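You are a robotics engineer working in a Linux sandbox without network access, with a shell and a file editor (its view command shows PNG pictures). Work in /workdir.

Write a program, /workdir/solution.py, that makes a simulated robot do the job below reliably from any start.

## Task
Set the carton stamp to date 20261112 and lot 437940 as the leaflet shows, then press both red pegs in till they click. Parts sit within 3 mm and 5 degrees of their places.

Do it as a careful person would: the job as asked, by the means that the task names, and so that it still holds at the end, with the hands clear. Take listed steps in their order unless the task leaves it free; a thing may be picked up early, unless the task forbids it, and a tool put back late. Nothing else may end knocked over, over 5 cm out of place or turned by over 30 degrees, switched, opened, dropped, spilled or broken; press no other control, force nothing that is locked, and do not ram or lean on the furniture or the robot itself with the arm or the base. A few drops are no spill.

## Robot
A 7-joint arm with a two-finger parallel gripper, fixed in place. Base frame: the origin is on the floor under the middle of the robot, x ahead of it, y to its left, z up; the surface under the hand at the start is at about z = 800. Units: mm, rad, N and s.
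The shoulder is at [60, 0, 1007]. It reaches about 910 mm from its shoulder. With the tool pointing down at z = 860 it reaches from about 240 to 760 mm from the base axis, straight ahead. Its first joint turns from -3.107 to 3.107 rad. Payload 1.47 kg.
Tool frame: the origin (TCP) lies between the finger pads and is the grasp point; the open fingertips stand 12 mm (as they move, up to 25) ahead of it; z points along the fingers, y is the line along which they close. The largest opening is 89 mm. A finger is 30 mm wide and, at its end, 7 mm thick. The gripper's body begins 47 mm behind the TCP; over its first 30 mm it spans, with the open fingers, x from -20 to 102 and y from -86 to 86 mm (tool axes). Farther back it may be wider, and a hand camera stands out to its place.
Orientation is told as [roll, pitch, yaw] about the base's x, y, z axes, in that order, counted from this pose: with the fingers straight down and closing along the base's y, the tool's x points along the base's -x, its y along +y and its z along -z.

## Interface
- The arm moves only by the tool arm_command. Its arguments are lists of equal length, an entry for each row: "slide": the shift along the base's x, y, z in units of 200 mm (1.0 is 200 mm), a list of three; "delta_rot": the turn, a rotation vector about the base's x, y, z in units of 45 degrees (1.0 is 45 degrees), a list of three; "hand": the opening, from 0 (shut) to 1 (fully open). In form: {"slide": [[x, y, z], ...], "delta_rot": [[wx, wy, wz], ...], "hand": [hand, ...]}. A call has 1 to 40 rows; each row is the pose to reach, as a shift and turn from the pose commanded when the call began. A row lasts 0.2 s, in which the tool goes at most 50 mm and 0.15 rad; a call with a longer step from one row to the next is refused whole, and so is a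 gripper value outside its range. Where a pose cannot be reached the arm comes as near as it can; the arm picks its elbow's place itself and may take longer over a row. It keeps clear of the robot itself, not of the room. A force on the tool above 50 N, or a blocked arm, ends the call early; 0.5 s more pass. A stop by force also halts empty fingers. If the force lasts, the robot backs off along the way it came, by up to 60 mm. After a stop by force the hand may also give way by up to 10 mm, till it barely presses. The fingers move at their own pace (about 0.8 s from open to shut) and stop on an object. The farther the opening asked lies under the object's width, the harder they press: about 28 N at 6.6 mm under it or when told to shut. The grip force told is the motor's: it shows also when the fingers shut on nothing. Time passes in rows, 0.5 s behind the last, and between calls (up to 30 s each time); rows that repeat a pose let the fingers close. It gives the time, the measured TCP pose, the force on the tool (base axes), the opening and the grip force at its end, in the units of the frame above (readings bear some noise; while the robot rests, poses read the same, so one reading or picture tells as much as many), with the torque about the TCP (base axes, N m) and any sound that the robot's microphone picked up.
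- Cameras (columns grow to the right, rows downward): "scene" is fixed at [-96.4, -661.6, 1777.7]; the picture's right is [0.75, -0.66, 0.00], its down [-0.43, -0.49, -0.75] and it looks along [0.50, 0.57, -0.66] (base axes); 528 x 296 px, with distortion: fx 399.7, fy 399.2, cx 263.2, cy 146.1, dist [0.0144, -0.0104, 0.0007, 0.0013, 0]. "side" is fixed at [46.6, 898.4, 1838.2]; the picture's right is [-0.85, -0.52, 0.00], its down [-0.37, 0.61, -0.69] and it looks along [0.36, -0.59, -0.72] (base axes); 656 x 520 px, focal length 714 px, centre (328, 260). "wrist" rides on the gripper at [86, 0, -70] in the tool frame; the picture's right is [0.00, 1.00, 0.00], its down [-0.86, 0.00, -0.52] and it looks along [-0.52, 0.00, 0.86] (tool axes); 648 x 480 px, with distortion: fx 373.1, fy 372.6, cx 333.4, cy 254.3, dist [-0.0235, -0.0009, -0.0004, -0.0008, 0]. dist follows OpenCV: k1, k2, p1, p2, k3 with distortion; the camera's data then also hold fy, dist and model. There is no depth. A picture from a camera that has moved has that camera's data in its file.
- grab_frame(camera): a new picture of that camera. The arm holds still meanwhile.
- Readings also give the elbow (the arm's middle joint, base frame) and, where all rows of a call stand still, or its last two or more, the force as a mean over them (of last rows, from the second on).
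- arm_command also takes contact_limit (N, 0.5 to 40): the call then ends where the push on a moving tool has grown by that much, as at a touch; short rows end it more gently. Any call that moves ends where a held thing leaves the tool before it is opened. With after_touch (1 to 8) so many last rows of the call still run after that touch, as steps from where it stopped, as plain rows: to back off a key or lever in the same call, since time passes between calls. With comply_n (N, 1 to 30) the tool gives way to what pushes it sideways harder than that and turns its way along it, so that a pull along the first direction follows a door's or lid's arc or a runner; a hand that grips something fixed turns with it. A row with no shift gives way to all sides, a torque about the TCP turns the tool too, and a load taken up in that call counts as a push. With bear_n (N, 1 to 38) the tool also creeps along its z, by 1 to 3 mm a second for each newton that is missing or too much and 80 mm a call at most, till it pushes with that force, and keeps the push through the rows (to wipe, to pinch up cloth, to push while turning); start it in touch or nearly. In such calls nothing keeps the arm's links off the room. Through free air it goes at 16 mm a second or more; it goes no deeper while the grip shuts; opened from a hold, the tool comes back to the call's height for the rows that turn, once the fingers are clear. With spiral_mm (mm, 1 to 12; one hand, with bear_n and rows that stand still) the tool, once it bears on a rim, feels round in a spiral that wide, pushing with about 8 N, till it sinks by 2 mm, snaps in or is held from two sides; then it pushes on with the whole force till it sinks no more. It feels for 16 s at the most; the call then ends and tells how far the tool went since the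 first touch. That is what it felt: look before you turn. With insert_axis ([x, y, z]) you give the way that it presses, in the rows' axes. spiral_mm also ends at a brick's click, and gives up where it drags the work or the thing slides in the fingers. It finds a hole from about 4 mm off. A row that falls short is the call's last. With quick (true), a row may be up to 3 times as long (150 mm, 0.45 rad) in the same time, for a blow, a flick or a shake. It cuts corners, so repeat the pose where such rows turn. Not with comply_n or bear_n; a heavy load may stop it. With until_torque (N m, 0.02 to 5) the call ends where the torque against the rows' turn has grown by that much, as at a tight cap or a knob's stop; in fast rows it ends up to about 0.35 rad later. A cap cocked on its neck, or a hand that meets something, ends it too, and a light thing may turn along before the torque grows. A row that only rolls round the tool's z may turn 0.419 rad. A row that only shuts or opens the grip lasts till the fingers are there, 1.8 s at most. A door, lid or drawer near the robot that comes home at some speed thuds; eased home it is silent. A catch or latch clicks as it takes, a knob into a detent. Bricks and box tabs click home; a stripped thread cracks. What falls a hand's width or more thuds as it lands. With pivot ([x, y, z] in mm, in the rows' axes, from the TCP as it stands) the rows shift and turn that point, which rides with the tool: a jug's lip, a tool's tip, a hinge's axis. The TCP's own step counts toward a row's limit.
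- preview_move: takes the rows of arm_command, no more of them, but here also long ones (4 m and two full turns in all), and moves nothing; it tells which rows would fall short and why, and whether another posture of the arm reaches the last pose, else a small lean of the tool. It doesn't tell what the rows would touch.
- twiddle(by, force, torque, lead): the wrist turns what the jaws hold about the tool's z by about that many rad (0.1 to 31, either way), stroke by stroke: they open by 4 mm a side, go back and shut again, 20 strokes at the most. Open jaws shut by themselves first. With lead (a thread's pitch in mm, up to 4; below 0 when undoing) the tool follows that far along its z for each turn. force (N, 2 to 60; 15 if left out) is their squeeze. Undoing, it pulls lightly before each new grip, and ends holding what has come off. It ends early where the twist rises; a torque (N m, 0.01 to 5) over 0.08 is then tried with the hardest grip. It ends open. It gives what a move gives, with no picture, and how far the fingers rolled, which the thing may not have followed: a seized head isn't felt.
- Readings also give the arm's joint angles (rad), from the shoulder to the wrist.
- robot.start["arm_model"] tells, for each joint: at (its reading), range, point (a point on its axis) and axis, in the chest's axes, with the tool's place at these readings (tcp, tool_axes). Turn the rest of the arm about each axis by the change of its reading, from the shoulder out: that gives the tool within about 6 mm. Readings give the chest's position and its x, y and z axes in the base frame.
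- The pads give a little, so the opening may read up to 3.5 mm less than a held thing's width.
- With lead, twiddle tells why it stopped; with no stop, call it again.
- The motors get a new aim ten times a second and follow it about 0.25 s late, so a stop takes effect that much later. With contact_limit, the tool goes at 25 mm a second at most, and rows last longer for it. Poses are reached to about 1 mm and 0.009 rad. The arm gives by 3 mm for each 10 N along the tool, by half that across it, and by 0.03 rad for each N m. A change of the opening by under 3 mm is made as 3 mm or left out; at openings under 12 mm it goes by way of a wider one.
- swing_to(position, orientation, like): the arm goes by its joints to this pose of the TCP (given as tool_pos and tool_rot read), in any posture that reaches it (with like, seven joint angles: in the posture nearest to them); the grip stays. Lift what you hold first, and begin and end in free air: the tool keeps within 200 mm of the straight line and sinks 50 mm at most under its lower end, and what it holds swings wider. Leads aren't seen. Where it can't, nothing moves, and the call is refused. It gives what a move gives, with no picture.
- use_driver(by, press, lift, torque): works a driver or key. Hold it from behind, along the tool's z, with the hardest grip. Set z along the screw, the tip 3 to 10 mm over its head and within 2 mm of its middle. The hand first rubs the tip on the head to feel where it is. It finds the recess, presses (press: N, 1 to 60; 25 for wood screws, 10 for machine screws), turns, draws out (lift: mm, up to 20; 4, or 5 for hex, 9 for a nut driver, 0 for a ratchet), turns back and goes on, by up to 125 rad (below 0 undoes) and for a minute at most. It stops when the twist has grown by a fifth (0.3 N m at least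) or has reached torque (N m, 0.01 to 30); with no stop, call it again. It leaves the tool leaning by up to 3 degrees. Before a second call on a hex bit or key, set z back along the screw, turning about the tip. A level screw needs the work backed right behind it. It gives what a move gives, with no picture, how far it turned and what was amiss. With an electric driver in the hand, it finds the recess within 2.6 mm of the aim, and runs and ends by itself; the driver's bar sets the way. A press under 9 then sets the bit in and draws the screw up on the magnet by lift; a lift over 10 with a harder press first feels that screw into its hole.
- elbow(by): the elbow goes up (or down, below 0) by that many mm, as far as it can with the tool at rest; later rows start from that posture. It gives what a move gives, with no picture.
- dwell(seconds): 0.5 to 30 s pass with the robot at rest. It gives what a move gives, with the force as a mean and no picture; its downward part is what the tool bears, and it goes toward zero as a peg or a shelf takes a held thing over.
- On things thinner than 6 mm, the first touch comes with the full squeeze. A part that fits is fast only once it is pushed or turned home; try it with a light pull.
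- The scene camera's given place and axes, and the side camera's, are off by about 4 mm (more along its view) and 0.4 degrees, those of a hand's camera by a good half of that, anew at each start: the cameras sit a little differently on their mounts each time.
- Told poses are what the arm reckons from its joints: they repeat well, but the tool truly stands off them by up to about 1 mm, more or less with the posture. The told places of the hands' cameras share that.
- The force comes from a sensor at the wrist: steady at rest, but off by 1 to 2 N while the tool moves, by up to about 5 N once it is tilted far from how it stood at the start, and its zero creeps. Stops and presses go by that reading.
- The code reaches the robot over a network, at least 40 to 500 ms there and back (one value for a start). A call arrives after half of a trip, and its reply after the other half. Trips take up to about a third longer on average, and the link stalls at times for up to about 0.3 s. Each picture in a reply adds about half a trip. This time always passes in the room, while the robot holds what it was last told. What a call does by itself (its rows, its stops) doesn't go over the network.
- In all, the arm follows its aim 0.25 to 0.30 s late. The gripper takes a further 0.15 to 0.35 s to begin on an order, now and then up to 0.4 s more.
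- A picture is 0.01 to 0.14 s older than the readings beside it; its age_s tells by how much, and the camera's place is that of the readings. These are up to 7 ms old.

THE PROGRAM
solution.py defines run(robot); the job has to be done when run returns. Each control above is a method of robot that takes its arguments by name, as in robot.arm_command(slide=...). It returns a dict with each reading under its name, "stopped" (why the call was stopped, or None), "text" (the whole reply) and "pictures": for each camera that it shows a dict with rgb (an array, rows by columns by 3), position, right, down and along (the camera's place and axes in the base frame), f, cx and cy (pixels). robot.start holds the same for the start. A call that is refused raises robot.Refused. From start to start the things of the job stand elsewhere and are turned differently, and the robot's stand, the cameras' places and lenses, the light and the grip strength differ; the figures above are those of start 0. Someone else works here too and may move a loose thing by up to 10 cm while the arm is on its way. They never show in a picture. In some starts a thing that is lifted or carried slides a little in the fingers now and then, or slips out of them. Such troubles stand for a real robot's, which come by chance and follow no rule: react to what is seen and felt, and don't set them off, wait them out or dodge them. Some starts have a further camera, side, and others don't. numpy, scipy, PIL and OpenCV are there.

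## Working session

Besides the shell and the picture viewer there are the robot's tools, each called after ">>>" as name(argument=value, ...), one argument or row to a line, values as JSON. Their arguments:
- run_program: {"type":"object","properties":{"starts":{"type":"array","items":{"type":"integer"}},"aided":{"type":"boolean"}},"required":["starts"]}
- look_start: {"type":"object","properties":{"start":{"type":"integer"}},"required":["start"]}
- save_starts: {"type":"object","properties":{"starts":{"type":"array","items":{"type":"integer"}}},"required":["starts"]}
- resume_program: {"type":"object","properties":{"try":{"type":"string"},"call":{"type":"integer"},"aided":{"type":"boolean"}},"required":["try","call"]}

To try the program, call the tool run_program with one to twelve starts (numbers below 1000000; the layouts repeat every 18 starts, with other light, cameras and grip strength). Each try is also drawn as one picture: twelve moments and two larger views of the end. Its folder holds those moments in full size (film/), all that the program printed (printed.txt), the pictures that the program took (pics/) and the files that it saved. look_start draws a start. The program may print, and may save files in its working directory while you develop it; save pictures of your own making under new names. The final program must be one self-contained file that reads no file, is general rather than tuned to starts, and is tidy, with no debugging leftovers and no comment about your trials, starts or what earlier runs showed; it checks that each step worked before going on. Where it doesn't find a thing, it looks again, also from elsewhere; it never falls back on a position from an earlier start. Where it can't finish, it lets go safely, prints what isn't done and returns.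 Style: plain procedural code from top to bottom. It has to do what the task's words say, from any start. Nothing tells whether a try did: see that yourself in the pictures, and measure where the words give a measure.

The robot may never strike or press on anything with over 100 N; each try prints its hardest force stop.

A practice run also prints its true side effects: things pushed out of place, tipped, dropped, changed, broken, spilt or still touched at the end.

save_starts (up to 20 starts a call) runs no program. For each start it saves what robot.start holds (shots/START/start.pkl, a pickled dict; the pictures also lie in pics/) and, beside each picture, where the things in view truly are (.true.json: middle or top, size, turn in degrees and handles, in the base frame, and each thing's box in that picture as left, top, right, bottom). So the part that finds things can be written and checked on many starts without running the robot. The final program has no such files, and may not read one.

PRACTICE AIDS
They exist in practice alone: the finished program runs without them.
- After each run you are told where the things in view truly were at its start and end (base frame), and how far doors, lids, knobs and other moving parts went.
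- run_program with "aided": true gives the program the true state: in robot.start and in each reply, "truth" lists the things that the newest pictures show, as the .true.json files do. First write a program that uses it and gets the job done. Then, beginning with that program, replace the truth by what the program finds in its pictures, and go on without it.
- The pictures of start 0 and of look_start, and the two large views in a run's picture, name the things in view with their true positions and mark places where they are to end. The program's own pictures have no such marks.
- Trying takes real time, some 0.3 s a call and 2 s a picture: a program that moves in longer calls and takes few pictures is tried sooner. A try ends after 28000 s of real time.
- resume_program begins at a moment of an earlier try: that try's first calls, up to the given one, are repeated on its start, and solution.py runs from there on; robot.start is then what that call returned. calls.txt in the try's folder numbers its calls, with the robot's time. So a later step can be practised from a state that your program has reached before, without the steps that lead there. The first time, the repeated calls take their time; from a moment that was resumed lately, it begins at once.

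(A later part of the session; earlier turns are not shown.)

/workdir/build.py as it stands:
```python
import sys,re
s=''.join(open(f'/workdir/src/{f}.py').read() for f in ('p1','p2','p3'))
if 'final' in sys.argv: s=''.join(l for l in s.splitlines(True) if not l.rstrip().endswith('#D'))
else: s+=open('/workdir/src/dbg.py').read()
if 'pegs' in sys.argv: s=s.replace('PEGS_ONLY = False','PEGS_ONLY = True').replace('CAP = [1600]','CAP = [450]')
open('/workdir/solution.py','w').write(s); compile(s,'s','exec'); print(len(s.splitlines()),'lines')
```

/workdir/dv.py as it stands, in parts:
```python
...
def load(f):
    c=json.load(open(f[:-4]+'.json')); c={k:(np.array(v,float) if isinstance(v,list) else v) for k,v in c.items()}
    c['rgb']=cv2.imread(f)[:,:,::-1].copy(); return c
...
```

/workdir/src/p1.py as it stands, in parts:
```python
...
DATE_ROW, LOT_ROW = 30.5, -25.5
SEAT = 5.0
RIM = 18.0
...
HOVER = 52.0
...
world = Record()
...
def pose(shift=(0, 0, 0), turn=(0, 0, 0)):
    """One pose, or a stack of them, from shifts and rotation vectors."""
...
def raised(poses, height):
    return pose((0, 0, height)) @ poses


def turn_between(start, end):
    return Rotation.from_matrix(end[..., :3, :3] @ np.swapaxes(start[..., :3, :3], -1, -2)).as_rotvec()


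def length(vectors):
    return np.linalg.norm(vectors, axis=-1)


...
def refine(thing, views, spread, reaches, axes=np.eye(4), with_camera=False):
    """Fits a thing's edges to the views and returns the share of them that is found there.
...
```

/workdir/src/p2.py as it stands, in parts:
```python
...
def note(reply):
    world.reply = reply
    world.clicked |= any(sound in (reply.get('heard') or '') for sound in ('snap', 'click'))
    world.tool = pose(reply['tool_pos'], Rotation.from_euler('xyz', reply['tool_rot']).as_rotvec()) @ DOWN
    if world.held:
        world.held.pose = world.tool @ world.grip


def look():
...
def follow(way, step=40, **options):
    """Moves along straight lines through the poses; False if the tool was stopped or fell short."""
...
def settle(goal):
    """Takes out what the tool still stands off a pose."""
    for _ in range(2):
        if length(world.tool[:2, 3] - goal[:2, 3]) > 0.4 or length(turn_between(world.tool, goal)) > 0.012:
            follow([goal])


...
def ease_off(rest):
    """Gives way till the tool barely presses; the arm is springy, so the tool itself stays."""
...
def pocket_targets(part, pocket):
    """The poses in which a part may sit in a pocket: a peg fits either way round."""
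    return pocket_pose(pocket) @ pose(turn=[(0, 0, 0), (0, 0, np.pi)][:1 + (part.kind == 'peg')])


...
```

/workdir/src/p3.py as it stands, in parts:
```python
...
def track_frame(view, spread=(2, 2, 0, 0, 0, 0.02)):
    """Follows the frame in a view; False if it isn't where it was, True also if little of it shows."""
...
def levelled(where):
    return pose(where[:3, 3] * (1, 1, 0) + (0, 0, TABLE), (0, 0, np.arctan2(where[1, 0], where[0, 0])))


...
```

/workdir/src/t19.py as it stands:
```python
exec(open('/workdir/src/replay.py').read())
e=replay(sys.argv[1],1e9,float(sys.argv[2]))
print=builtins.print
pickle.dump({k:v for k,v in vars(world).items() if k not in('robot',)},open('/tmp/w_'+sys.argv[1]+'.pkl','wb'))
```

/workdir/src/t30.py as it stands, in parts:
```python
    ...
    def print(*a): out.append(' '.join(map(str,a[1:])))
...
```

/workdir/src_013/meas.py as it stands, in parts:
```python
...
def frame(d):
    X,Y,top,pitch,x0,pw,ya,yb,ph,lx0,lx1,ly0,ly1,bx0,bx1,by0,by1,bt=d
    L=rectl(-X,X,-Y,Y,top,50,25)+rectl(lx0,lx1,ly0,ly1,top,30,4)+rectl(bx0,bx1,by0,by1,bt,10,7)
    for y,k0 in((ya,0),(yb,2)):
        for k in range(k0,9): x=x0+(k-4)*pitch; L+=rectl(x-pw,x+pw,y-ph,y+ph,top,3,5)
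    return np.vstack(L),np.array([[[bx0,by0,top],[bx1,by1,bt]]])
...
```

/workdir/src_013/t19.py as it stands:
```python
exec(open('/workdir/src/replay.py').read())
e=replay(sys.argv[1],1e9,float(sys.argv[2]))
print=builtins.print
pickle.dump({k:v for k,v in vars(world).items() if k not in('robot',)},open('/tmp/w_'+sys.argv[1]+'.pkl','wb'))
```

View /workdir/view/a.png

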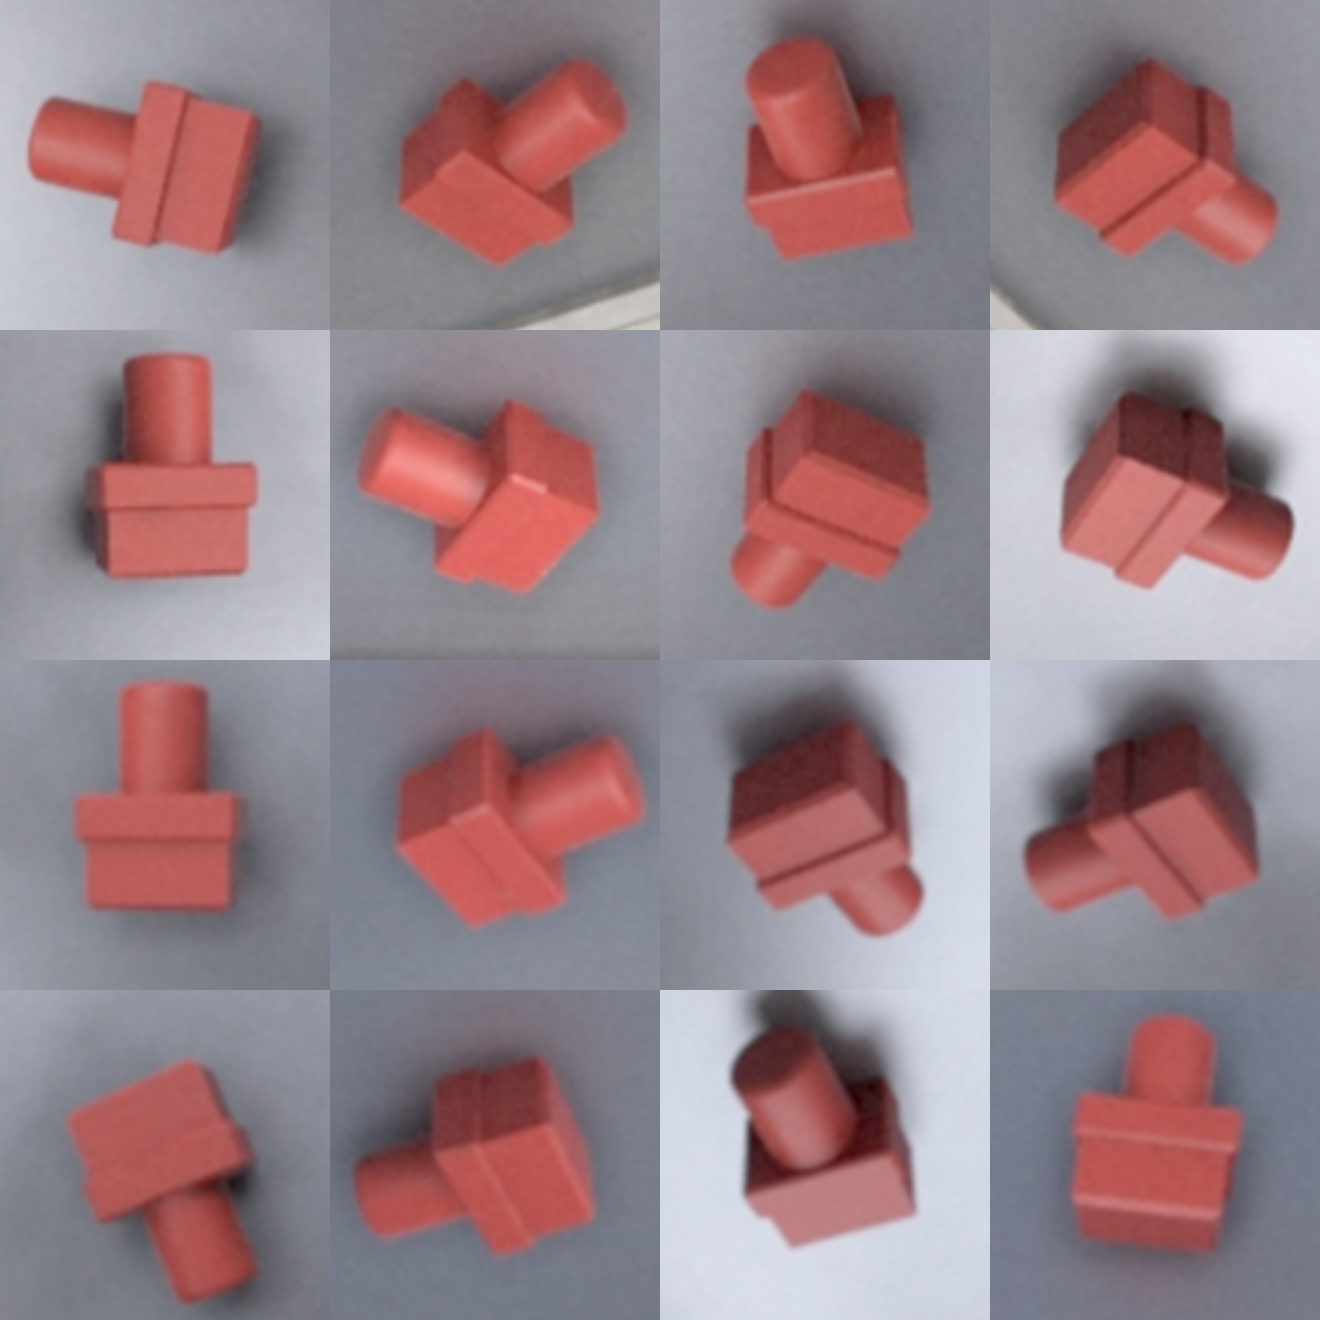

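```bash
cd /workdir && awk '$0 ~ /7(4[0-9]|5[0-9]|6[0-9])\.[0-9]/' runs/015_start187/calls.txt | cut -c1-150 | head; cp solution.py /tmp/sol_keep.py; cat > solution.py <<'EOF'
import numpy as np
def show(tag,r,s):
    print(tag,round(r['clock'],1),(np.array(r['tool_pos'])-s['tool_pos']).round(1),np.degrees(np.array(r['tool_rot'])-s['tool_rot']).round(1),r['force'],r['torque'],r.get('heard'),(r['stopped'] or '')[:40])
def run(robot):
    s=r=robot.start; show('start',r,s)
    for i in range(12):
        f=np.array(r['force'])
        if r.get('heard') or f[2]>36: break
        step=np.r_[0.2*f[:2],-2.5]
        r=robot.arm_command(slide=np.outer((.5,1),step/200).tolist(),delta_rot=[[0,0,0]]*2,hand=[0,0]); show('press',r,s)
EOF
```

```text
401 741.0 s arm_command
402 741.4 s grab_frame
403 743.1 s arm_command
404 745.4 s arm_command
405 748.1 s arm_command
406 765.3 s arm_command
407 766.6 s arm_command
408 768.5 s arm_command
```

>>> resume_program(
  try="015_start187",
  call=404,
)

```text
start 187: the program ran to its end; ended at 759 s after 10 calls; force stops 0; side effects: stamp peg is still touched; picture: runs/016_start187/film.png
truly, at the start (base frame, mm): brass stamp frame middle [581.0, 11.0, 817.0], turned -88.0 degrees; number two type block middle [474.0, -25.0, 815.0], turned 93.0 degrees; number zero type block middle [419.0, 236.0, 815.0], turned -105.0 degrees; number two type block middle [510.0, 173.0, 815.0], turned -162.0 degrees; number six type block middle [827.0, -224.0, 815.0], turned -139.0 degrees; number one type block middle [475.0, 418.0, 815.0], turned 102.0 degrees; number one type block middle [436.0, 161.0, 815.0], turned 36.0 degrees; number one type block middle [740.0, 435.0, 815.0], turned 43.0 degrees; number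 two type block middle [446.0, 81.0, 815.0], turned 45.0 degrees; number four type block middle [613.0, -368.0, 815.0], turned -21.0 degrees; number three type block middle [479.0, 288.0, 815.0], turned 89.0 degrees; number seven type block middle [678.0, -103.0, 815.0], turned -167.0 degrees; number nine type block middle [423.0, -77.0, 815.0], turned 114.0 degrees; number four type block middle [735.0, 14.0, 815.0], turned 18.0 degrees; number zero type block middle [382.0, 123.0, 815.0], turned -134.0 degrees; red locking peg middle [739.0, -51.0, 810.0], turned -73.0 degrees
truly, at the end (base frame, mm): brass stamp frame middle [581.0, 11.0, 817.0], turned -88.0 degrees; number two type block middle [608.0, 108.0, 820.0], turned -88.0 degrees; number zero type block middle [558.0, -62.0, 820.0], turned -88.0 degrees; number two type block middle [614.0, -59.0, 820.0], turned -88.0 degrees; number six type block middle [610.0, 37.0, 820.0], turned -88.0 degrees; number one type block middle [612.0, -12.0, 820.0], turned -88.0 degrees; number one type block middle [611.0, 12.0, 820.0], turned -88.0 degrees; number one type block middle [613.0, -36.0, 820.0], turned -88.0 degrees; number two type block middle [609.0, 60.0, 820.0], turned -88.0 degrees; number four type block middle [557.0, -38.0, 820.0], turned -88.0 degrees; number three type block middle [554.0, 35.0, 820.0], turned -88.0 degrees; number seven type block middle [555.0, 11.0, 820.0], turned -88.0 degrees; number nine type block middle [556.0, -14.0, 820.0], turned -88.0 degrees; number four type block middle [554.0, 58.0, 820.0], turned -88.0 degrees; number zero type block middle [609.0, 85.0, 820.0], turned -88.0 degrees; red locking peg middle [615.0, -83.0, 836.0], turned -80.0 degrees
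start 745.4 [0. 0. 0.] [0. 0. 0.] [-0.3, 0.5, 0.3] [-0.04, 0.02, 0.01] None stopped in row 7: the force on the tool 
press 746.7 [-0.1  0.1 -0.1] [0.3 0.2 0. ] [0.2, 1.7, 3.0] [-0.03, 0.01, 0.0] None 
press 748.0 [ 0.3  0.4 -0.3] [ 0.5  0.2 -0.1] [-2.9, 1.8, 7.9] [-0.01, 0.18, -0.03] None 
press 749.4 [ 0.3  0.3 -0.3] [ 0.3  0.2 -0.1] [-3.6, 2.5, 11.6] [0.01, 0.26, -0.04] None 
press 750.7 [ 0.3  0.4 -0.4] [ 0.3  0.2 -0.1] [-4.8, 2.0, 16.0] [0.02, 0.3, -0.03] None 
press 752.0 [ 0.1  0.5 -0.4] [ 0.1  0.3 -0.2] [-3.4, 1.8, 18.6] [0.01, 0.31, -0.07] None 
press 753.4 [ 0.1  0.5 -0.4] [ 0.   0.3 -0.2] [-4.6, 1.7, 22.8] [-0.04, 0.4, -0.08] None 
press 754.7 [ 0.   0.5 -0.4] [-0.2  0.3 -0.3] [-4.7, 2.6, 25.5] [-0.02, 0.38, -0.12] None 
press 756.0 [-0.1  0.5 -0.4] [-0.3  0.3 -0.3] [-5.7, 2.0, 30.2] [0.01, 0.41, -0.13] None 
press 757.3 [-0.5  0.7 -0.5] [-0.6  0.4 -0.4] [-4.4, 2.0, 32.7] [-0.02, 0.4, -0.18] None 
press 758.7 [-0.6  0.8 -0.6] [-0.8  0.5 -0.5] [-4.0, 1.9, 36.7] [-0.03, 0.39, -0.19] None
```

```bash
cd /workdir && cat > solution.py <<'EOF'
import numpy as np
def show(tag,r,s):
    print(tag,round(r['clock'],1),(np.array(r['tool_pos'])-s['tool_pos']).round(1),np.degrees(np.array(r['tool_rot'])-s['tool_rot']).round(1),r['force'],r['torque'],r.get('heard'),(r['stopped'] or '')[:40])
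def truth(robot):
    t=robot.grab_frame(camera='wrist').get('truth')
    t=t if isinstance(t,list) else sum(t.values(),[])
    print([ {k:v for k,v in x.items() if k not in('box','handles')} for x in t if 'peg' in str(x) or 'frame' in str(x)])
def run(robot):
    s=r=robot.start; show('start',r,s); truth(robot)
    for dz in (-1,-2,-2,-2):
        r=robot.arm_command(slide=np.outer((.5,1),np.array([0,0,dz])/200).tolist(),delta_rot=[[0,0,0]]*2,hand=[0,0]); show('press',r,s); truth(robot)
    r=robot.arm_command(slide=np.outer((.5,1),np.array([0,0,20])/200).tolist(),delta_rot=[[0,0,0]]*2,hand=[0,0]); show('up',r,s); truth(robot)
EOF
```

```text
(no output)
```

>>> resume_program(
  try="015_start187",
  call=404,
  aided=true,
)

```text
start 187: the program ran to its end; ended at 756 s after 11 calls; force stops 0; side effects: stamp peg is still touched; picture: runs/017_start187/film.png
truly, at the start (base frame, mm): brass stamp frame middle [581.0, 11.0, 817.0], turned -88.0 degrees; number two type block middle [474.0, -25.0, 815.0], turned 93.0 degrees; number zero type block middle [419.0, 236.0, 815.0], turned -105.0 degrees; number two type block middle [510.0, 173.0, 815.0], turned -162.0 degrees; number six type block middle [827.0, -224.0, 815.0], turned -139.0 degrees; number one type block middle [475.0, 418.0, 815.0], turned 102.0 degrees; number one type block middle [436.0, 161.0, 815.0], turned 36.0 degrees; number one type block middle [740.0, 435.0, 815.0], turned 43.0 degrees; number two type block middle [446.0, 81.0, 815.0], turned 45.0 degrees; number four type block middle [613.0, -368.0, 815.0], turned -21.0 degrees; number three type block middle [479.0, 288.0, 815.0], turned 89.0 degrees; number seven type block middle [678.0,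 -103.0, 815.0], turned -167.0 degrees; number nine type block middle [423.0, -77.0, 815.0], turned 114.0 degrees; number four type block middle [735.0, 14.0, 815.0], turned 18.0 degrees; number zero type block middle [382.0, 123.0, 815.0], turned -134.0 degrees; red locking peg middle [739.0, -51.0, 810.0], turned -73.0 degrees
truly, at the end (base frame, mm): brass stamp frame middle [580.0, 11.0, 817.0], turned -88.0 degrees; number two type block middle [608.0, 108.0, 820.0], turned -88.0 degrees; number zero type block middle [558.0, -62.0, 820.0], turned -88.0 degrees; number two type block middle [614.0, -59.0, 820.0], turned -88.0 degrees; number six type block middle [610.0, 37.0, 820.0], turned -88.0 degrees; number one type block middle [612.0, -12.0, 820.0], turned -88.0 degrees; number one type block middle [611.0, 12.0, 820.0], turned -88.0 degrees; number one type block middle [613.0, -36.0, 820.0], turned -88.0 degrees; number two type block middle [609.0, 60.0, 820.0], turned -88.0 degrees; number four type block middle [557.0, -38.0, 820.0], turned -88.0 degrees; number three type block middle [554.0, 35.0, 820.0], turned -88.0 degrees; number seven type block middle [555.0, 11.0, 820.0], turned -88.0 degrees; number nine type block middle [556.0, -14.0, 820.0], turned -88.0 degrees; number four type block middle [554.0, 58.0, 820.0], turned -88.0 degrees; number zero type block middle [609.0, 85.0, 820.0], turned -88.0 degrees; red locking peg middle [615.0, -85.0, 850.0], turned -80.0 degrees
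start 745.4 [0. 0. 0.] [0. 0. 0.] [-0.3, 0.5, 0.3] [-0.04, 0.02, 0.01] None stopped in row 7: the force on the tool 
[{'name': 'brass stamp frame', 'centre': [580.0, 11.0, 817.0], 'size': [244.0, 118.0, 34.0], 'yaw': -88.0, 'tilt': 0, 'foot_top_z': [800.0, 834.0]}, {'name': 'red locking peg', 'centre': [615.0, -84.0, 837.0], 'size': [20.0, 28.0, 40.0], 'yaw': -80.0, 'tilt': 0, 'foot_top_z': [817.0, 857.0]}]
press 747.3 [-0.3 -0.1  0.1] [0.3 0.2 0. ] [0.4, 1.3, 2.3] [-0.01, 0.03, 0.0] None 
[{'name': 'brass stamp frame', 'centre': [580.0, 11.0, 817.0], 'size': [244.0, 118.0, 34.0], 'yaw': -88.0, 'tilt': 0, 'foot_top_z': [800.0, 834.0]}, {'name': 'red locking peg', 'centre': [615.0, -84.0, 837.0], 'size': [20.0, 28.0, 40.0], 'yaw': -80.0, 'tilt': 0, 'foot_top_z': [817.0, 857.0]}]
press 749.2 [-0.1 -0.2  0.1] [0.6 0.2 0. ] [-2.6, 2.4, 6.1] [0.02, 0.22, -0.02] None 
[{'name': 'brass stamp frame', 'centre': [580.0, 11.0, 817.0], 'size': [244.0, 118.0, 34.0], 'yaw': -88.0, 'tilt': 0, 'foot_top_z': [800.0, 834.0]}, {'name': 'red locking peg', 'centre': [615.0, -84.0, 837.0], 'size': [20.0, 28.0, 40.0], 'yaw': -80.0, 'tilt': 0, 'foot_top_z': [817.0, 857.0]}]
press 751.1 [0.1 0.  0. ] [ 0.5  0.2 -0.1] [-2.8, 2.1, 8.7] [-0.03, 0.23, -0.02] None 
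[{'name': 'brass stamp frame', 'centre': [580.0, 11.0, 817.0], 'size': [244.0, 118.0, 34.0], 'yaw': -88.0, 'tilt': 0, 'foot_top_z': [800.0, 834.0]}, {'name': 'red locking peg', 'centre': [615.0, -84.0, 837.0], 'size': [20.0, 28.0, 40.0], 'yaw': -80.0, 'tilt': 0, 'foot_top_z': [817.0, 857.0]}]
press 753.0 [ 0.   0.  -0.1] [ 0.4  0.2 -0.1] [-2.9, 2.5, 11.7] [0.02, 0.31, -0.03] None 
[{'name': 'brass stamp frame', 'centre': [580.0, 11.0, 817.0], 'size': [244.0, 118.0, 34.0], 'yaw': -88.0, 'tilt': 0, 'foot_top_z': [800.0, 834.0]}, {'name': 'red locking peg', 'centre': [615.0, -84.0, 837.0], 'size': [20.0, 28.0, 40.0], 'yaw': -80.0, 'tilt': 0, 'foot_top_z': [817.0, 857.0]}]
up 754.8 [-1.  -1.1 12.5] [0.4 0.3 0. ] [0.2, 0.4, -0.2] [-0.05, 0.03, 0.01] None 
[{'name': 'brass stamp frame', 'centre': [580.0, 11.0, 817.0], 'size': [244.0, 118.0, 34.0], 'yaw': -88.0, 'tilt': 0, 'foot_top_z': [800.0, 834.0]}, {'name': 'red locking peg', 'centre': [615.0, -85.0, 850.0], 'size': [20.0, 28.0, 40.0], 'yaw': -80.0, 'tilt': 0, 'foot_top_z': [830.0, 870.0]}]
```

```bash
cd /workdir && tail -2 runs/015_start187/calls.txt; awk '$2>898 && $2<903' runs/015_start187/calls.txt; python3 - <<'EOF'
import pickle,numpy as np
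f=open('runs/015_start187/replies.pkl','rb'); pickle.load(f)
while True:
    try: n,k,r=pickle.load(f)
    except EOFError: break
    if 725<r['clock']<746 or 865<r['clock']<900: print(r['clock'],n,r.get('tool_pos'),np.degrees(r.get('tool_rot',0)).round(1))
EOF
grep -B12 -A1 "L104 gripped" runs/015_start187/trace.txt | cut -c1-130
```

```text
514 1006.4 s grab_frame
515 1009.3 s arm_command
457 899.6 s arm_command
458 901.6 s arm_command
459 901.9 s grab_frame
672s L95 sits 0.86 [-0.4  0.7  0.1] 1.1
672s L95 sits 0.86 [0.1 0.5 0.2] 0.9
672s L95 sits 0.84 [-0.1  0.6  0.2] 0.7
672s L95 sits 0.87 [0.3 0.5 0.1] 1.9
672s L95 examine peg None [738. -55. 814.]
687s L99 identify peg None 0.0 [0.7  0.69 0.35 0.34 0.26] [740.5 -56.  810.4] [-1.    0.   -0.02]
694s L100 take peg 0.57 True [0.1 0.1 0. ] [741. -56. 810.] lean 61 open 41
703s L101 gripped 0.47 [0. 0. 0.] [0.2 0.1 0.3] [0.3 0.2 0.5] [ 0.2  0.2 -0. ] 28.1
712s L102 grip 0.48 0.47 0.3 [-0.  0. -0.]
717s L102 SHORT stopped in row 7: the force on the tool changed by as much as was asked; the commanded pose now lies on the row's 
717s L102 down [0.8 0.7 0.4] [0.4, 0.2, 0.5] lean 30 0
724s L103 take peg 0.81 True [-0.5 -0.2  0. ] [710.  50. 815.] lean 0 open 29
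732s L104 gripped 0.41 [0.  0.  0.1] [-0.2  0.2  0. ] [-0.4  0.4  0.2] [-0.   0.1 -0.1] 15.9
741s L105 grip 0.52 0.41 0.5 [0.  0.  0.2]Traceback (most recent call last):
  File "<stdin>", line 6, in <module>
KeyError: 'clock'
```

>>> resume_program(
  try="015_start187",
  call=459,
  aided=true,
)

```text
start 187: the program ran to its end; ended at 900 s after 11 calls; force stops 1, the hardest at 50 N; side effects: none; picture: runs/018_start187/film.png
truly, at the start (base frame, mm): brass stamp frame middle [581.0, 11.0, 817.0], turned -88.0 degrees; number two type block middle [474.0, -25.0, 815.0], turned 93.0 degrees; number zero type block middle [419.0, 236.0, 815.0], turned -105.0 degrees; number two type block middle [510.0, 173.0, 815.0], turned -162.0 degrees; number six type block middle [827.0, -224.0, 815.0], turned -139.0 degrees; number one type block middle [475.0, 418.0, 815.0], turned 102.0 degrees; number one type block middle [436.0, 161.0, 815.0], turned 36.0 degrees; number one type block middle [740.0, 435.0, 815.0], turned 43.0 degrees; number two type block middle [446.0, 81.0, 815.0], turned 45.0 degrees; number four type block middle [613.0, -368.0, 815.0], turned -21.0 degrees; number three type block middle [479.0, 288.0, 815.0], turned 89.0 degrees; number seven type block middle [678.0, -103.0, 815.0], turned -167.0 degrees; number nine type block middle [423.0, -77.0, 815.0], turned 114.0 degrees; number four type block middle [735.0, 14.0, 815.0], turned 18.0 degrees; number zero type block middle [382.0, 123.0, 815.0], turned -134.0 degrees; red locking peg middle [739.0, -51.0, 810.0], turned -73.0 degrees
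truly, at the end (base frame, mm): brass stamp frame middle [580.0, 11.0, 817.0], turned -88.0 degrees; number two type block middle [608.0, 108.0, 820.0], turned -88.0 degrees; number zero type block middle [558.0, -62.0, 820.0], turned -88.0 degrees; number two type block middle [614.0, -59.0, 820.0], turned -88.0 degrees; number six type block middle [610.0, 37.0, 820.0], turned -88.0 degrees; number one type block middle [612.0, -12.0, 820.0], turned -88.0 degrees; number one type block middle [611.0, 12.0, 820.0], turned -88.0 degrees; number one type block middle [613.0, -36.0, 820.0], turned -88.0 degrees; number two type block middle [609.0, 60.0, 820.0], turned -88.0 degrees; number four type block middle [557.0, -38.0, 820.0], turned -88.0 degrees; number three type block middle [554.0, 35.0, 820.0], turned -88.0 degrees; number seven type block middle [555.0, 11.0, 820.0], turned -88.0 degrees; number nine type block middle [556.0, -14.0, 820.0], turned -88.0 degrees; number four type block middle [554.0, 58.0, 820.0], turned -88.0 degrees; number zero type block middle [608.0, 84.0, 820.0], turned -88.0 degrees; red locking peg middle [614.0, -83.0, 830.0], turned -87.0 degrees
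start 889.0 [0. 0. 0.] [0. 0. 0.] [0.1, 0.2, -0.1] [-0.02, 0.02, 0.0] None 
[{'name': 'brass stamp frame', 'centre': [580.0, 11.0, 817.0], 'size': [244.0, 118.0, 34.0], 'yaw': -88.0, 'tilt': 0, 'foot_top_z': [800.0, 834.0]}, {'name': 'red locking peg', 'centre': [614.0, -83.0, 830.0], 'size': [20.0, 28.0, 40.0], 'yaw': -87.0, 'tilt': 3, 'foot_top_z': [809.0, 851.0]}]
press 891.5 [-0.1  0.  -1.1] [0. 0. 0.] [0.0, 0.1, 0.0] [-0.01, 0.0, 0.0] None 
[{'name': 'brass stamp frame', 'centre': [580.0, 11.0, 817.0], 'size': [244.0, 118.0, 34.0], 'yaw': -88.0, 'tilt': 0, 'foot_top_z': [800.0, 834.0]}, {'name': 'red locking peg', 'centre': [614.0, -83.0, 830.0], 'size': [20.0, 28.0, 40.0], 'yaw': -87.0, 'tilt': 3, 'foot_top_z': [809.0, 851.0]}]
press 893.3 [ 0.  -0.1 -3. ] [0. 0. 0.] [0.1, 0.4, -0.1] [-0.06, 0.02, 0.0] None 
[{'name': 'brass stamp frame', 'centre': [580.0, 11.0, 817.0], 'size': [244.0, 118.0, 34.0], 'yaw': -88.0, 'tilt': 0, 'foot_top_z': [800.0, 834.0]}, {'name': 'red locking peg', 'centre': [614.0, -83.0, 830.0], 'size': [20.0, 28.0, 40.0], 'yaw': -87.0, 'tilt': 3, 'foot_top_z': [809.0, 851.0]}]
press 895.2 [ 0.1 -0.1 -4.9] [0. 0. 0.] [0.3, 0.2, 0.0] [-0.03, 0.04, 0.01] None 
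[{'name': 'brass stamp frame', 'centre': [580.0, 11.0, 817.0], 'size': [244.0, 118.0, 34.0], 'yaw': -88.0, 'tilt': 0, 'foot_top_z': [800.0, 834.0]}, {'name': 'red locking peg', 'centre': [614.0, -83.0, 830.0], 'size': [20.0, 28.0, 40.0], 'yaw': -87.0, 'tilt': 3, 'foot_top_z': [809.0, 851.0]}]
press 897.0 [ 0.4 -0.2 -7. ] [0. 0. 0.] [0.2, 0.4, 0.2] [-0.05, 0.03, 0.0] None 
[{'name': 'brass stamp frame', 'centre': [580.0, 11.0, 817.0], 'size': [244.0, 118.0, 34.0], 'yaw': -88.0, 'tilt': 0, 'foot_top_z': [800.0, 834.0]}, {'name': 'red locking peg', 'centre': [614.0, -83.0, 830.0], 'size': [20.0, 28.0, 40.0], 'yaw': -87.0, 'tilt': 3, 'foot_top_z': [809.0, 851.0]}]
up 899.0 [ 0.4 -0.1 13.2] [0. 0. 0.] [0.3, 0.5, -0.3] [-0.06, 0.06, 0.0] None 
[{'name': 'brass stamp frame', 'centre': [580.0, 11.0, 817.0], 'size': [244.0, 118.0, 34.0], 'yaw': -88.0, 'tilt': 0, 'foot_top_z': [800.0, 834.0]}, {'name': 'red locking peg', 'centre': [614.0, -83.0, 830.0], 'size': [20.0, 28.0, 40.0], 'yaw': -87.0, 'tilt': 3, 'foot_top_z': [809.0, 851.0]}]
```

```bash
cd /workdir && ls runs/017_start187/pics | tail -4; python3 - <<'EOF'
import cv2,glob,numpy as np
A=sorted(glob.glob('runs/017_start187/pics/*wrist.png'))[-1]
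P=sorted(glob.glob('runs/015_start187/pics/*wrist.png'),key=lambda f:int(f.split('/')[-1].split('_')[0]))
ims=[cv2.imread(f) for f in (A,P[105],P[103])]
cv2.imwrite('view/a.png',np.hstack([cv2.resize((255*(i[150:420,220:450]/255.)**.6).astype(np.uint8),None,fx=2,fy=2,interpolation=cv2.INTER_CUBIC) for i in ims]))
EOF
```

```text
465_wrist.json
465_wrist.png
467_wrist.json
467_wrist.png
```

View /workdir/view/a.png

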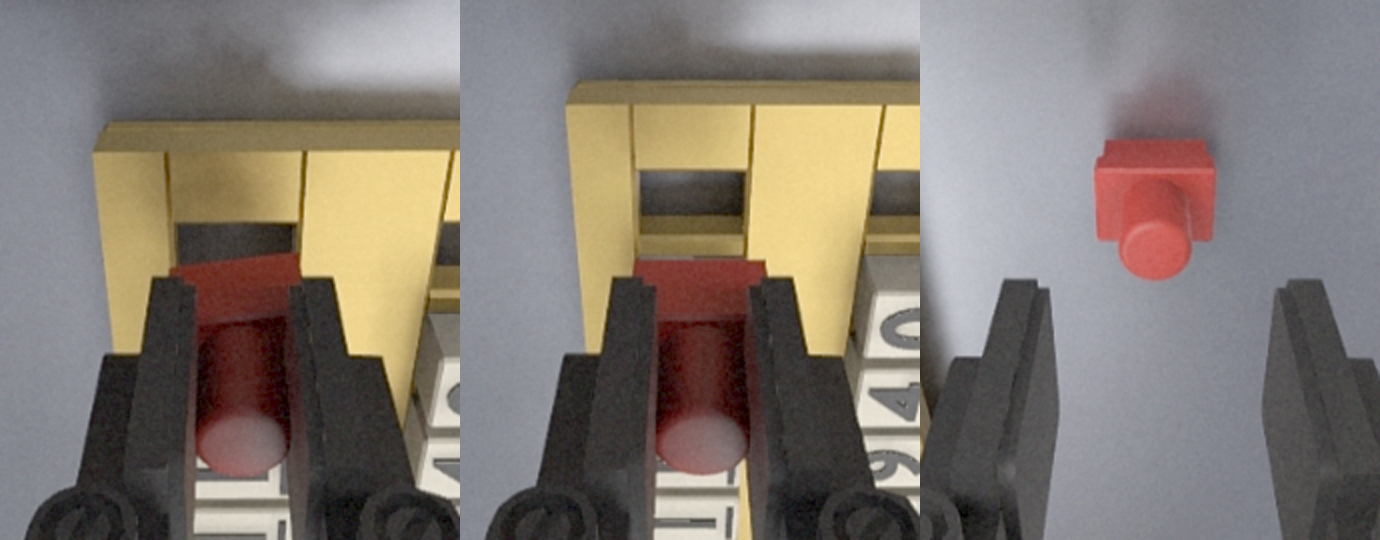

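```bash
cd /workdir && python3 src/t19.py 015_start187 744 && cp /tmp/w_015_start187.pkl /workdir/view/w187.pkl && cat > src/bench.py <<'EOF'

def twist_in(tool, kind, force, amp):
    foot = (tool @ world.grip)[:3, 3]
    yaw = 0
    for n, to in enumerate((0, 1, -1, 1.5, -1.5, 2, -2, 0)):
        turns = np.outer(np.linspace(0, (to - yaw) * amp, 5)[1:], (0, 0, 1)); yaw = to
        note(world.robot.arm_command(slide=[[0, 0, 0]] * 4, delta_rot=(turns / (np.pi / 4)).tolist(), hand=[0] * 4,
                                     bear_n=force, insert_axis=[0, 0, -1]))
        if world.tool[2, 3] - tool[2, 3] < 7: break
    return n

def run(robot):
    vars(world).update(pickle.load(open('/workdir/view/w187.pkl', 'rb'))); world.robot = robot; note(robot.start)
    part = world.held; pocket = (DATE_ROW, 8)
    follow([raised(world.tool, 36)], 10)
    v = look()
    for i in range(4): refine(part, [v], (1, .5, 0, 0, 0, .1), (8, 5, 3, 2, 1.5), world.tool)
    world.grip = np.linalg.inv(world.tool) @ part.pose
    for err, how in TRIALS:
        targets = pocket_targets(part, pocket)
        target = min(targets, key=lambda t: length(turn_between(t, part.pose)))
        seat = np.linalg.inv(world.frame.pose) @ target
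        follow([raised(target @ np.linalg.inv(world.grip), HOVER - SEAT)], 15)
        v = look(); g0 = world.grip; f0 = world.frame.pose
        for i in range(2): refine(part, [v], (1, .5, 0, 0, 0, .03), (5, 3, 2, 1.5), world.tool)
        world.grip = np.linalg.inv(world.tool) @ part.pose
        track_frame(v, (2, 2, 1, 0.003, 0.003, 0.02))
        tool = world.frame.pose @ seat @ pose((err[0], err[1], 0), (0, 0, np.radians(err[2]))) @ np.linalg.inv(world.grip)
        world.frame.pose = levelled(world.frame.pose)
        out = [f'(prev: frame {(world.frame.pose-f0)[:2,3].round(1)} {np.degrees(turn_between(f0,world.frame.pose)[2]):.1f} peg {np.degrees(turn_between(g0,world.grip)[2]):.1f})', err, how]
        above = raised(tool, RIM - SEAT + 5)
        follow([raised(tool, world.tool[2, 3] - tool[2, 3]), above], 15); settle(above)
        rest = np.array(world.reply['force'])
        local = lambda: (world.frame.pose[:3, :3].T @ (world.tool[:3, 3] - tool[:3, 3])).round(1)
        follow([raised(tool, 3)], 2.5, contact_limit=6); out.append(local())
        if world.tool[2, 3] - tool[2, 3] > 7 and how:
            if how == 'spiral':
                note(world.robot.arm_command(slide=[[0, 0, 0]] * 2, delta_rot=[[0, 0, 0]] * 2, hand=[0] * 2, bear_n=8, insert_axis=[0, 0, -1], spiral_mm=2))
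            else:
                out.append(twist_in(tool, 'peg', how, 0.035))
            out.append(local())
        builtins.print(*out, 'IN' if world.tool[2, 3] - tool[2, 3] < 7 else 'stuck', world.reply.get('heard') or '')
        ease_off(rest)
        follow([raised(world.tool, 18)], 5)
TRIALS = [((x, y, a), 0) for x, y, a in ((0,0,0),(0,.6,0),(0,-.6,0),(.6,0,0),(-.6,0,0),(0,0,1.5),(0,0,-1.5),(0,1.2,0))]
TRIALS += [((x, y, a), 8) for x, y, a in ((0,0,0),(0,1.3,0),(0,-1,0),(1.2,0,0),(-1.2,0,0),(0,0,3),(0,0,-3),(1,-1,2),(-1,1.3,-2),(2,0,0))]
EOF
python3 build.py; cat src/bench.py >> solution.py
```

```text
HALT until
1703 lines
```

>>> resume_program(
  try="015_start187",
  call=404,
)

```text
start 187: the program ran to its end; ended at 1071 s after 210 calls; force stops 0; side effects: stamp peg is still touched; picture: runs/019_start187/film.png
truly, at the start (base frame, mm): brass stamp frame middle [581.0, 11.0, 817.0], turned -88.0 degrees; number two type block middle [474.0, -25.0, 815.0], turned 93.0 degrees; number zero type block middle [419.0, 236.0, 815.0], turned -105.0 degrees; number two type block middle [510.0, 173.0, 815.0], turned -162.0 degrees; number six type block middle [827.0, -224.0, 815.0], turned -139.0 degrees; number one type block middle [475.0, 418.0, 815.0], turned 102.0 degrees; number one type block middle [436.0, 161.0, 815.0], turned 36.0 degrees; number one type block middle [740.0, 435.0, 815.0], turned 43.0 degrees; number two type block middle [446.0, 81.0, 815.0], turned 45.0 degrees; number four type block middle [613.0, -368.0, 815.0], turned -21.0 degrees; number three type block middle [479.0, 288.0, 815.0], turned 89.0 degrees; number seven type block middle [678.0, -103.0, 815.0], turned -167.0 degrees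; number nine type block middle [423.0, -77.0, 815.0], turned 114.0 degrees; number four type block middle [735.0, 14.0, 815.0], turned 18.0 degrees; number zero type block middle [382.0, 123.0, 815.0], turned -134.0 degrees; red locking peg middle [739.0, -51.0, 810.0], turned -73.0 degrees
truly, at the end (base frame, mm): brass stamp frame middle [581.0, 11.0, 817.0], turned -88.0 degrees; number two type block middle [608.0, 108.0, 820.0], turned -88.0 degrees; number zero type block middle [558.0, -62.0, 820.0], turned -88.0 degrees; number two type block middle [614.0, -60.0, 820.0], turned -88.0 degrees; number six type block middle [611.0, 36.0, 820.0], turned -88.0 degrees; number one type block middle [613.0, -12.0, 820.0], turned -88.0 degrees; number one type block middle [612.0, 12.0, 820.0], turned -88.0 degrees; number one type block middle [614.0, -36.0, 820.0], turned -88.0 degrees; number two type block middle [610.0, 60.0, 820.0], turned -88.0 degrees; number four type block middle [557.0, -38.0, 820.0], turned -88.0 degrees; number three type block middle [555.0, 34.0, 820.0], turned -88.0 degrees; number seven type block middle [556.0, 10.0, 820.0], turned -88.0 degrees; number nine type block middle [556.0, -14.0, 820.0], turned -88.0 degrees; number four type block middle [554.0, 58.0, 820.0], turned -88.0 degrees; number zero type block middle [609.0, 84.0, 820.0], turned -88.0 degrees; red locking peg middle [615.0, -83.0, 852.0], turned -87.0 degrees
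(prev: frame [ 0.2 -0.1] -0.0 peg -0.8) (0, 0, 0) 0 [-0.7  0.5  9.7] stuck 
(prev: frame [0.  0.3] -0.0 peg -0.6) (0, 0.6, 0) 0 [-0.6  0.9 10. ] stuck 
(prev: frame [-0.2 -0.2] 0.0 peg -0.7) (0, -0.6, 0) 0 [-0.9 -0.1  9.7] stuck 
(prev: frame [0.2 0.1] -0.0 peg -0.5) (0.6, 0, 0) 0 [-0.4  0.6  9.7] stuck 
(prev: frame [-0.1  0. ] 0.0 peg 0.1) (-0.6, 0, 0) 0 [-1.4  0.8 10.5] stuck 
(prev: frame [-0.  -0.2] 0.0 peg 0.1) (0, 0, 1.5) 0 [-1.   0.2  9.9] stuck 
(prev: frame [-0.2  0.2] 0.0 peg 0.0) (0, 0, -1.5) 0 [-0.8  0.5  9.6] stuck 
(prev: frame [0.1 0.2] -0.0 peg 0.2) (0, 1.2, 0) 0 [-0.9  1.4  9.3] stuck 
(prev: frame [ 0.1 -0.2] 0.0 peg -0.0) (0, 0, 0) 8 [-0.8  0.4  9.8] 7 [-0.4 -0.   8.1] stuck 
(prev: frame [-0.  -0.1] 0.0 peg -0.5) (0, 1.3, 0) 8 [-1.   0.7  9.8] 7 [-0.1  1.1  7.6] stuck 
(prev: frame [-0.1 -0.2] -0.0 peg -1.0) (0, -1, 0) 8 [-1.   0.7 10.1] 7 [-0.5  0.5  9.7] stuck 
(prev: frame [0.2 0.2] 0.0 peg 0.2) (1.2, 0, 0) 8 [0.1 0.8 9.4] 7 [0.5 0.4 7.7] stuck 
(prev: frame [0.2 0.1] 0.0 peg 0.4) (-1.2, 0, 0) 8 [-2.2  0.5  9.8] 7 [-1.6  0.2  7.8] stuck 
(prev: frame [-0.1 -0.2] 0.0 peg -0.2) (0, 0, 3) 8 [-0.8  0.5 10. ] 7 [-1.2  0.7  9.6] stuck 
(prev: frame [0.2 0.1] 0.0 peg 1.1) (0, 0, -3) 8 [-1.2  0.8 10.1] 7 [-0.3  0.6  7.9] stuck 
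(prev: frame [-0.2 -0.1] -0.0 peg -0.1) (1, -1, 2) 8 [ 0.1  0.1 10.7] 7 [-0.3  0.6 10.7] stuck 
(prev: frame [ 0.2 -0.1] -0.0 peg -0.2) (-1, 1.3, -2) 8 [-0.5  0.3 10.6] 7 [-1.6  1.7  7.6] stuck 
(prev: frame [0.1 0. ] 0.0 peg -0.4) (2, 0, 0) 8 [ 1.   1.2 10.5] 7 [1.1 0.7 9.7] stuck
```

```bash
cd /workdir && python3 - <<'EOF'
s=open('src/bench.py').read()
s=s.replace("""        if world.tool[2, 3] - tool[2, 3] < 7: break
    return n""","""        D.append(round(float(world.tool[2, 3] - tool[2, 3]),1))
        if world.tool[2, 3] - tool[2, 3] < 6: break
    return D""").replace("    yaw = 0\n","    yaw = 0; D=[]\n")
s=s.replace("twist_in(tool, 'peg', how, 0.035)","twist_in(tool, 'peg', *how)")
s=s[:s.index('TRIALS = ')]+'''TRIALS = [((x, y, a), h) for x, y, a in ((0,0,0),(1,0,0),(0,-1,1)) for h in ((13,0),(13,.03),(4,.03),'spiral')]
'''
s=s.replace("world.reply.get('heard') or '')\n","world.reply.get('heard') or '', world.reply['force'], np.degrees(turn_between(tool,world.tool)).round(1))\n        if world.clicked: break\n")
open('src/bench.py','w').write(s)
EOF
python3 build.py; cat src/bench.py >> solution.py
```

```text
1703 lines
```

>>> resume_program(
  try="015_start187",
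  call=404,
)

```text
start 187: the program ran to its end; ended at 1050 s after 167 calls; force stops 0; side effects: stamp peg is still touched; picture: runs/020_start187/film.png
truly, at the start (base frame, mm): brass stamp frame middle [581.0, 11.0, 817.0], turned -88.0 degrees; number two type block middle [474.0, -25.0, 815.0], turned 93.0 degrees; number zero type block middle [419.0, 236.0, 815.0], turned -105.0 degrees; number two type block middle [510.0, 173.0, 815.0], turned -162.0 degrees; number six type block middle [827.0, -224.0, 815.0], turned -139.0 degrees; number one type block middle [475.0, 418.0, 815.0], turned 102.0 degrees; number one type block middle [436.0, 161.0, 815.0], turned 36.0 degrees; number one type block middle [740.0, 435.0, 815.0], turned 43.0 degrees; number two type block middle [446.0, 81.0, 815.0], turned 45.0 degrees; number four type block middle [613.0, -368.0, 815.0], turned -21.0 degrees; number three type block middle [479.0, 288.0, 815.0], turned 89.0 degrees; number seven type block middle [678.0, -103.0, 815.0], turned -167.0 degrees; number nine type block middle [423.0, -77.0, 815.0], turned 114.0 degrees; number four type block middle [735.0, 14.0, 815.0], turned 18.0 degrees; number zero type block middle [382.0, 123.0, 815.0], turned -134.0 degrees; red locking peg middle [739.0, -51.0, 810.0], turned -73.0 degrees
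truly, at the end (base frame, mm): brass stamp frame middle [579.0, 10.0, 817.0], turned -89.0 degrees; number two type block middle [607.0, 107.0, 820.0], turned -89.0 degrees; number zero type block middle [555.0, -62.0, 820.0], turned -89.0 degrees; number two type block middle [611.0, -61.0, 820.0], turned -89.0 degrees; number six type block middle [609.0, 35.0, 820.0], turned -89.0 degrees; number one type block middle [610.0, -13.0, 820.0], turned -89.0 degrees; number one type block middle [609.0, 11.0, 820.0], turned -89.0 degrees; number one type block middle [611.0, -37.0, 820.0], turned -89.0 degrees; number two type block middle [608.0, 59.0, 820.0], turned -89.0 degrees; number four type block middle [554.0, -38.0, 820.0], turned -89.0 degrees; number three type block middle [553.0, 34.0, 820.0], turned -89.0 degrees; number seven type block middle [553.0, 10.0, 820.0], turned -89.0 degrees; number nine type block middle [554.0, -15.0, 820.0], turned -89.0 degrees; number four type block middle [553.0, 57.0, 820.0], turned -89.0 degrees; number zero type block middle [608.0, 83.0, 820.0], turned -89.0 degrees; red locking peg middle [612.0, -84.0, 848.0], turned -88.0 degrees
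(prev: frame [ 0.2 -0.1] -0.0 peg -0.8) (0, 0, 0) (13, 0) [-0.6  0.3  9.8] [9.4, 9.4, 9.4, 9.3, 9.1, 9.1, 9.1, 7.9] [-0.3  0.6  7.9] stuck  [-4.2, 3.1, 13.2] [ 0.7 -0.2 -0.2]
(prev: frame [0.  0.1] 0.0 peg -0.6) (0, 0, 0) (13, 0.03) [-1.   0.2  9.6] [7.4, 7.3, 4.1] [-0.8  0.6  4.1] IN  [-3.7, 2.3, 12.4] [ 0.4 -0.2 -1.3]
(prev: frame [-0.6 -0.2] -0.2 peg 0.1) (0, 0, 0) (4, 0.03) [-1.2  0.6  9.3] [9.2, 9.1, 8.9, 8.9, 8.8, 9.0, 8.9, 8.9] [-0.6  0.3  8.9] stuck  [0.9, 1.2, 3.9] [ 0.2 -0.3 -0.1]
(prev: frame [0.  0.2] -0.0 peg -0.2) (0, 0, 0) spiral [-1.   0.6  9.5] [-0.7  0.   4.7] IN  [0.7, 1.5, 7.7] [ 0.2 -0.3  0.1]
(prev: frame [-0.2  0.1] -0.1 peg -0.1) (1, 0, 0) (13, 0) [0.1 0.7 9.1] [7.9, 4.6] [0.3 0.8 4.6] IN  [-4.2, 0.6, 12.1] [ 0.1 -0.  -0.2]
(prev: frame [0.1 0.1] -0.0 peg -0.3) (1, 0, 0) (13, 0.03) [0.4 0.6 9.8] [9.6, 9.6, 9.4, 5.0] [0.4 0.5 5. ] IN  [-3.9, 1.0, 9.4] [ 0.3 -0.3  2.4]
(prev: frame [-0.6 -0.7] -0.2 peg 0.5) (1, 0, 0) (4, 0.03) [-0.2  0.7  9.4] [9.7, 9.6, 9.4, 9.2, 8.9, 9.0, 8.9, 8.9] [-0.   0.3  8.9] stuck  [0.0, -0.1, 4.3] [ 0.2 -0.3 -0.4]
(prev: frame [-0.2 -0. ] -0.0 peg -0.5) (1, 0, 0) spiral [0.2 0.8 9.6] [0.4 0.9 4.3] IN  [1.7, 1.5, 5.4] [ 0.5 -0.4  0.9]
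(prev: frame [-0.6 -0.1] -0.4 peg -0.3) (0, -1, 1) (13, 0) [-0.5  0.4 10.3] [10.3, 10.2, 10.2, 10.2, 10.2, 10.2, 10.2, 10.1] [-0.3  0.3 10.1] stuck  [-5.4, 2.8, 12.8] [ 0.2 -0.3  0.2]
(prev: frame [-0.  -0.3] 0.0 peg -0.0) (0, -1, 1) (13, 0.03) [-1.   0.1 10.2] [10.0, 10.1, 9.9, 9.9, 9.5, 7.7, 4.8] [-0.9 -0.2  4.8] IN  [-5.8, 3.3, 12.5] [ 0.2  0.2 -2.9]
(prev: frame [ 0. -0.] -0.1 peg -0.5) (0, -1, 1) (4, 0.03) [-1.   0.4 10.2] [10.1, 10.1, 9.9, 9.9, 9.8, 9.9, 10.0, 10.0] [-0.8  0.3 10. ] stuck  [-1.3, 0.6, 3.4] [0.1 0.1 0. ]
(prev: frame [-0.   0.1] 0.0 peg 0.0) (0, -1, 1) spiral [-1.1  0.4  9.8] [-1.1 -0.2  4.3] IN  [1.9, -0.7, 6.2] [-0.3 -0.2  1. ]
```

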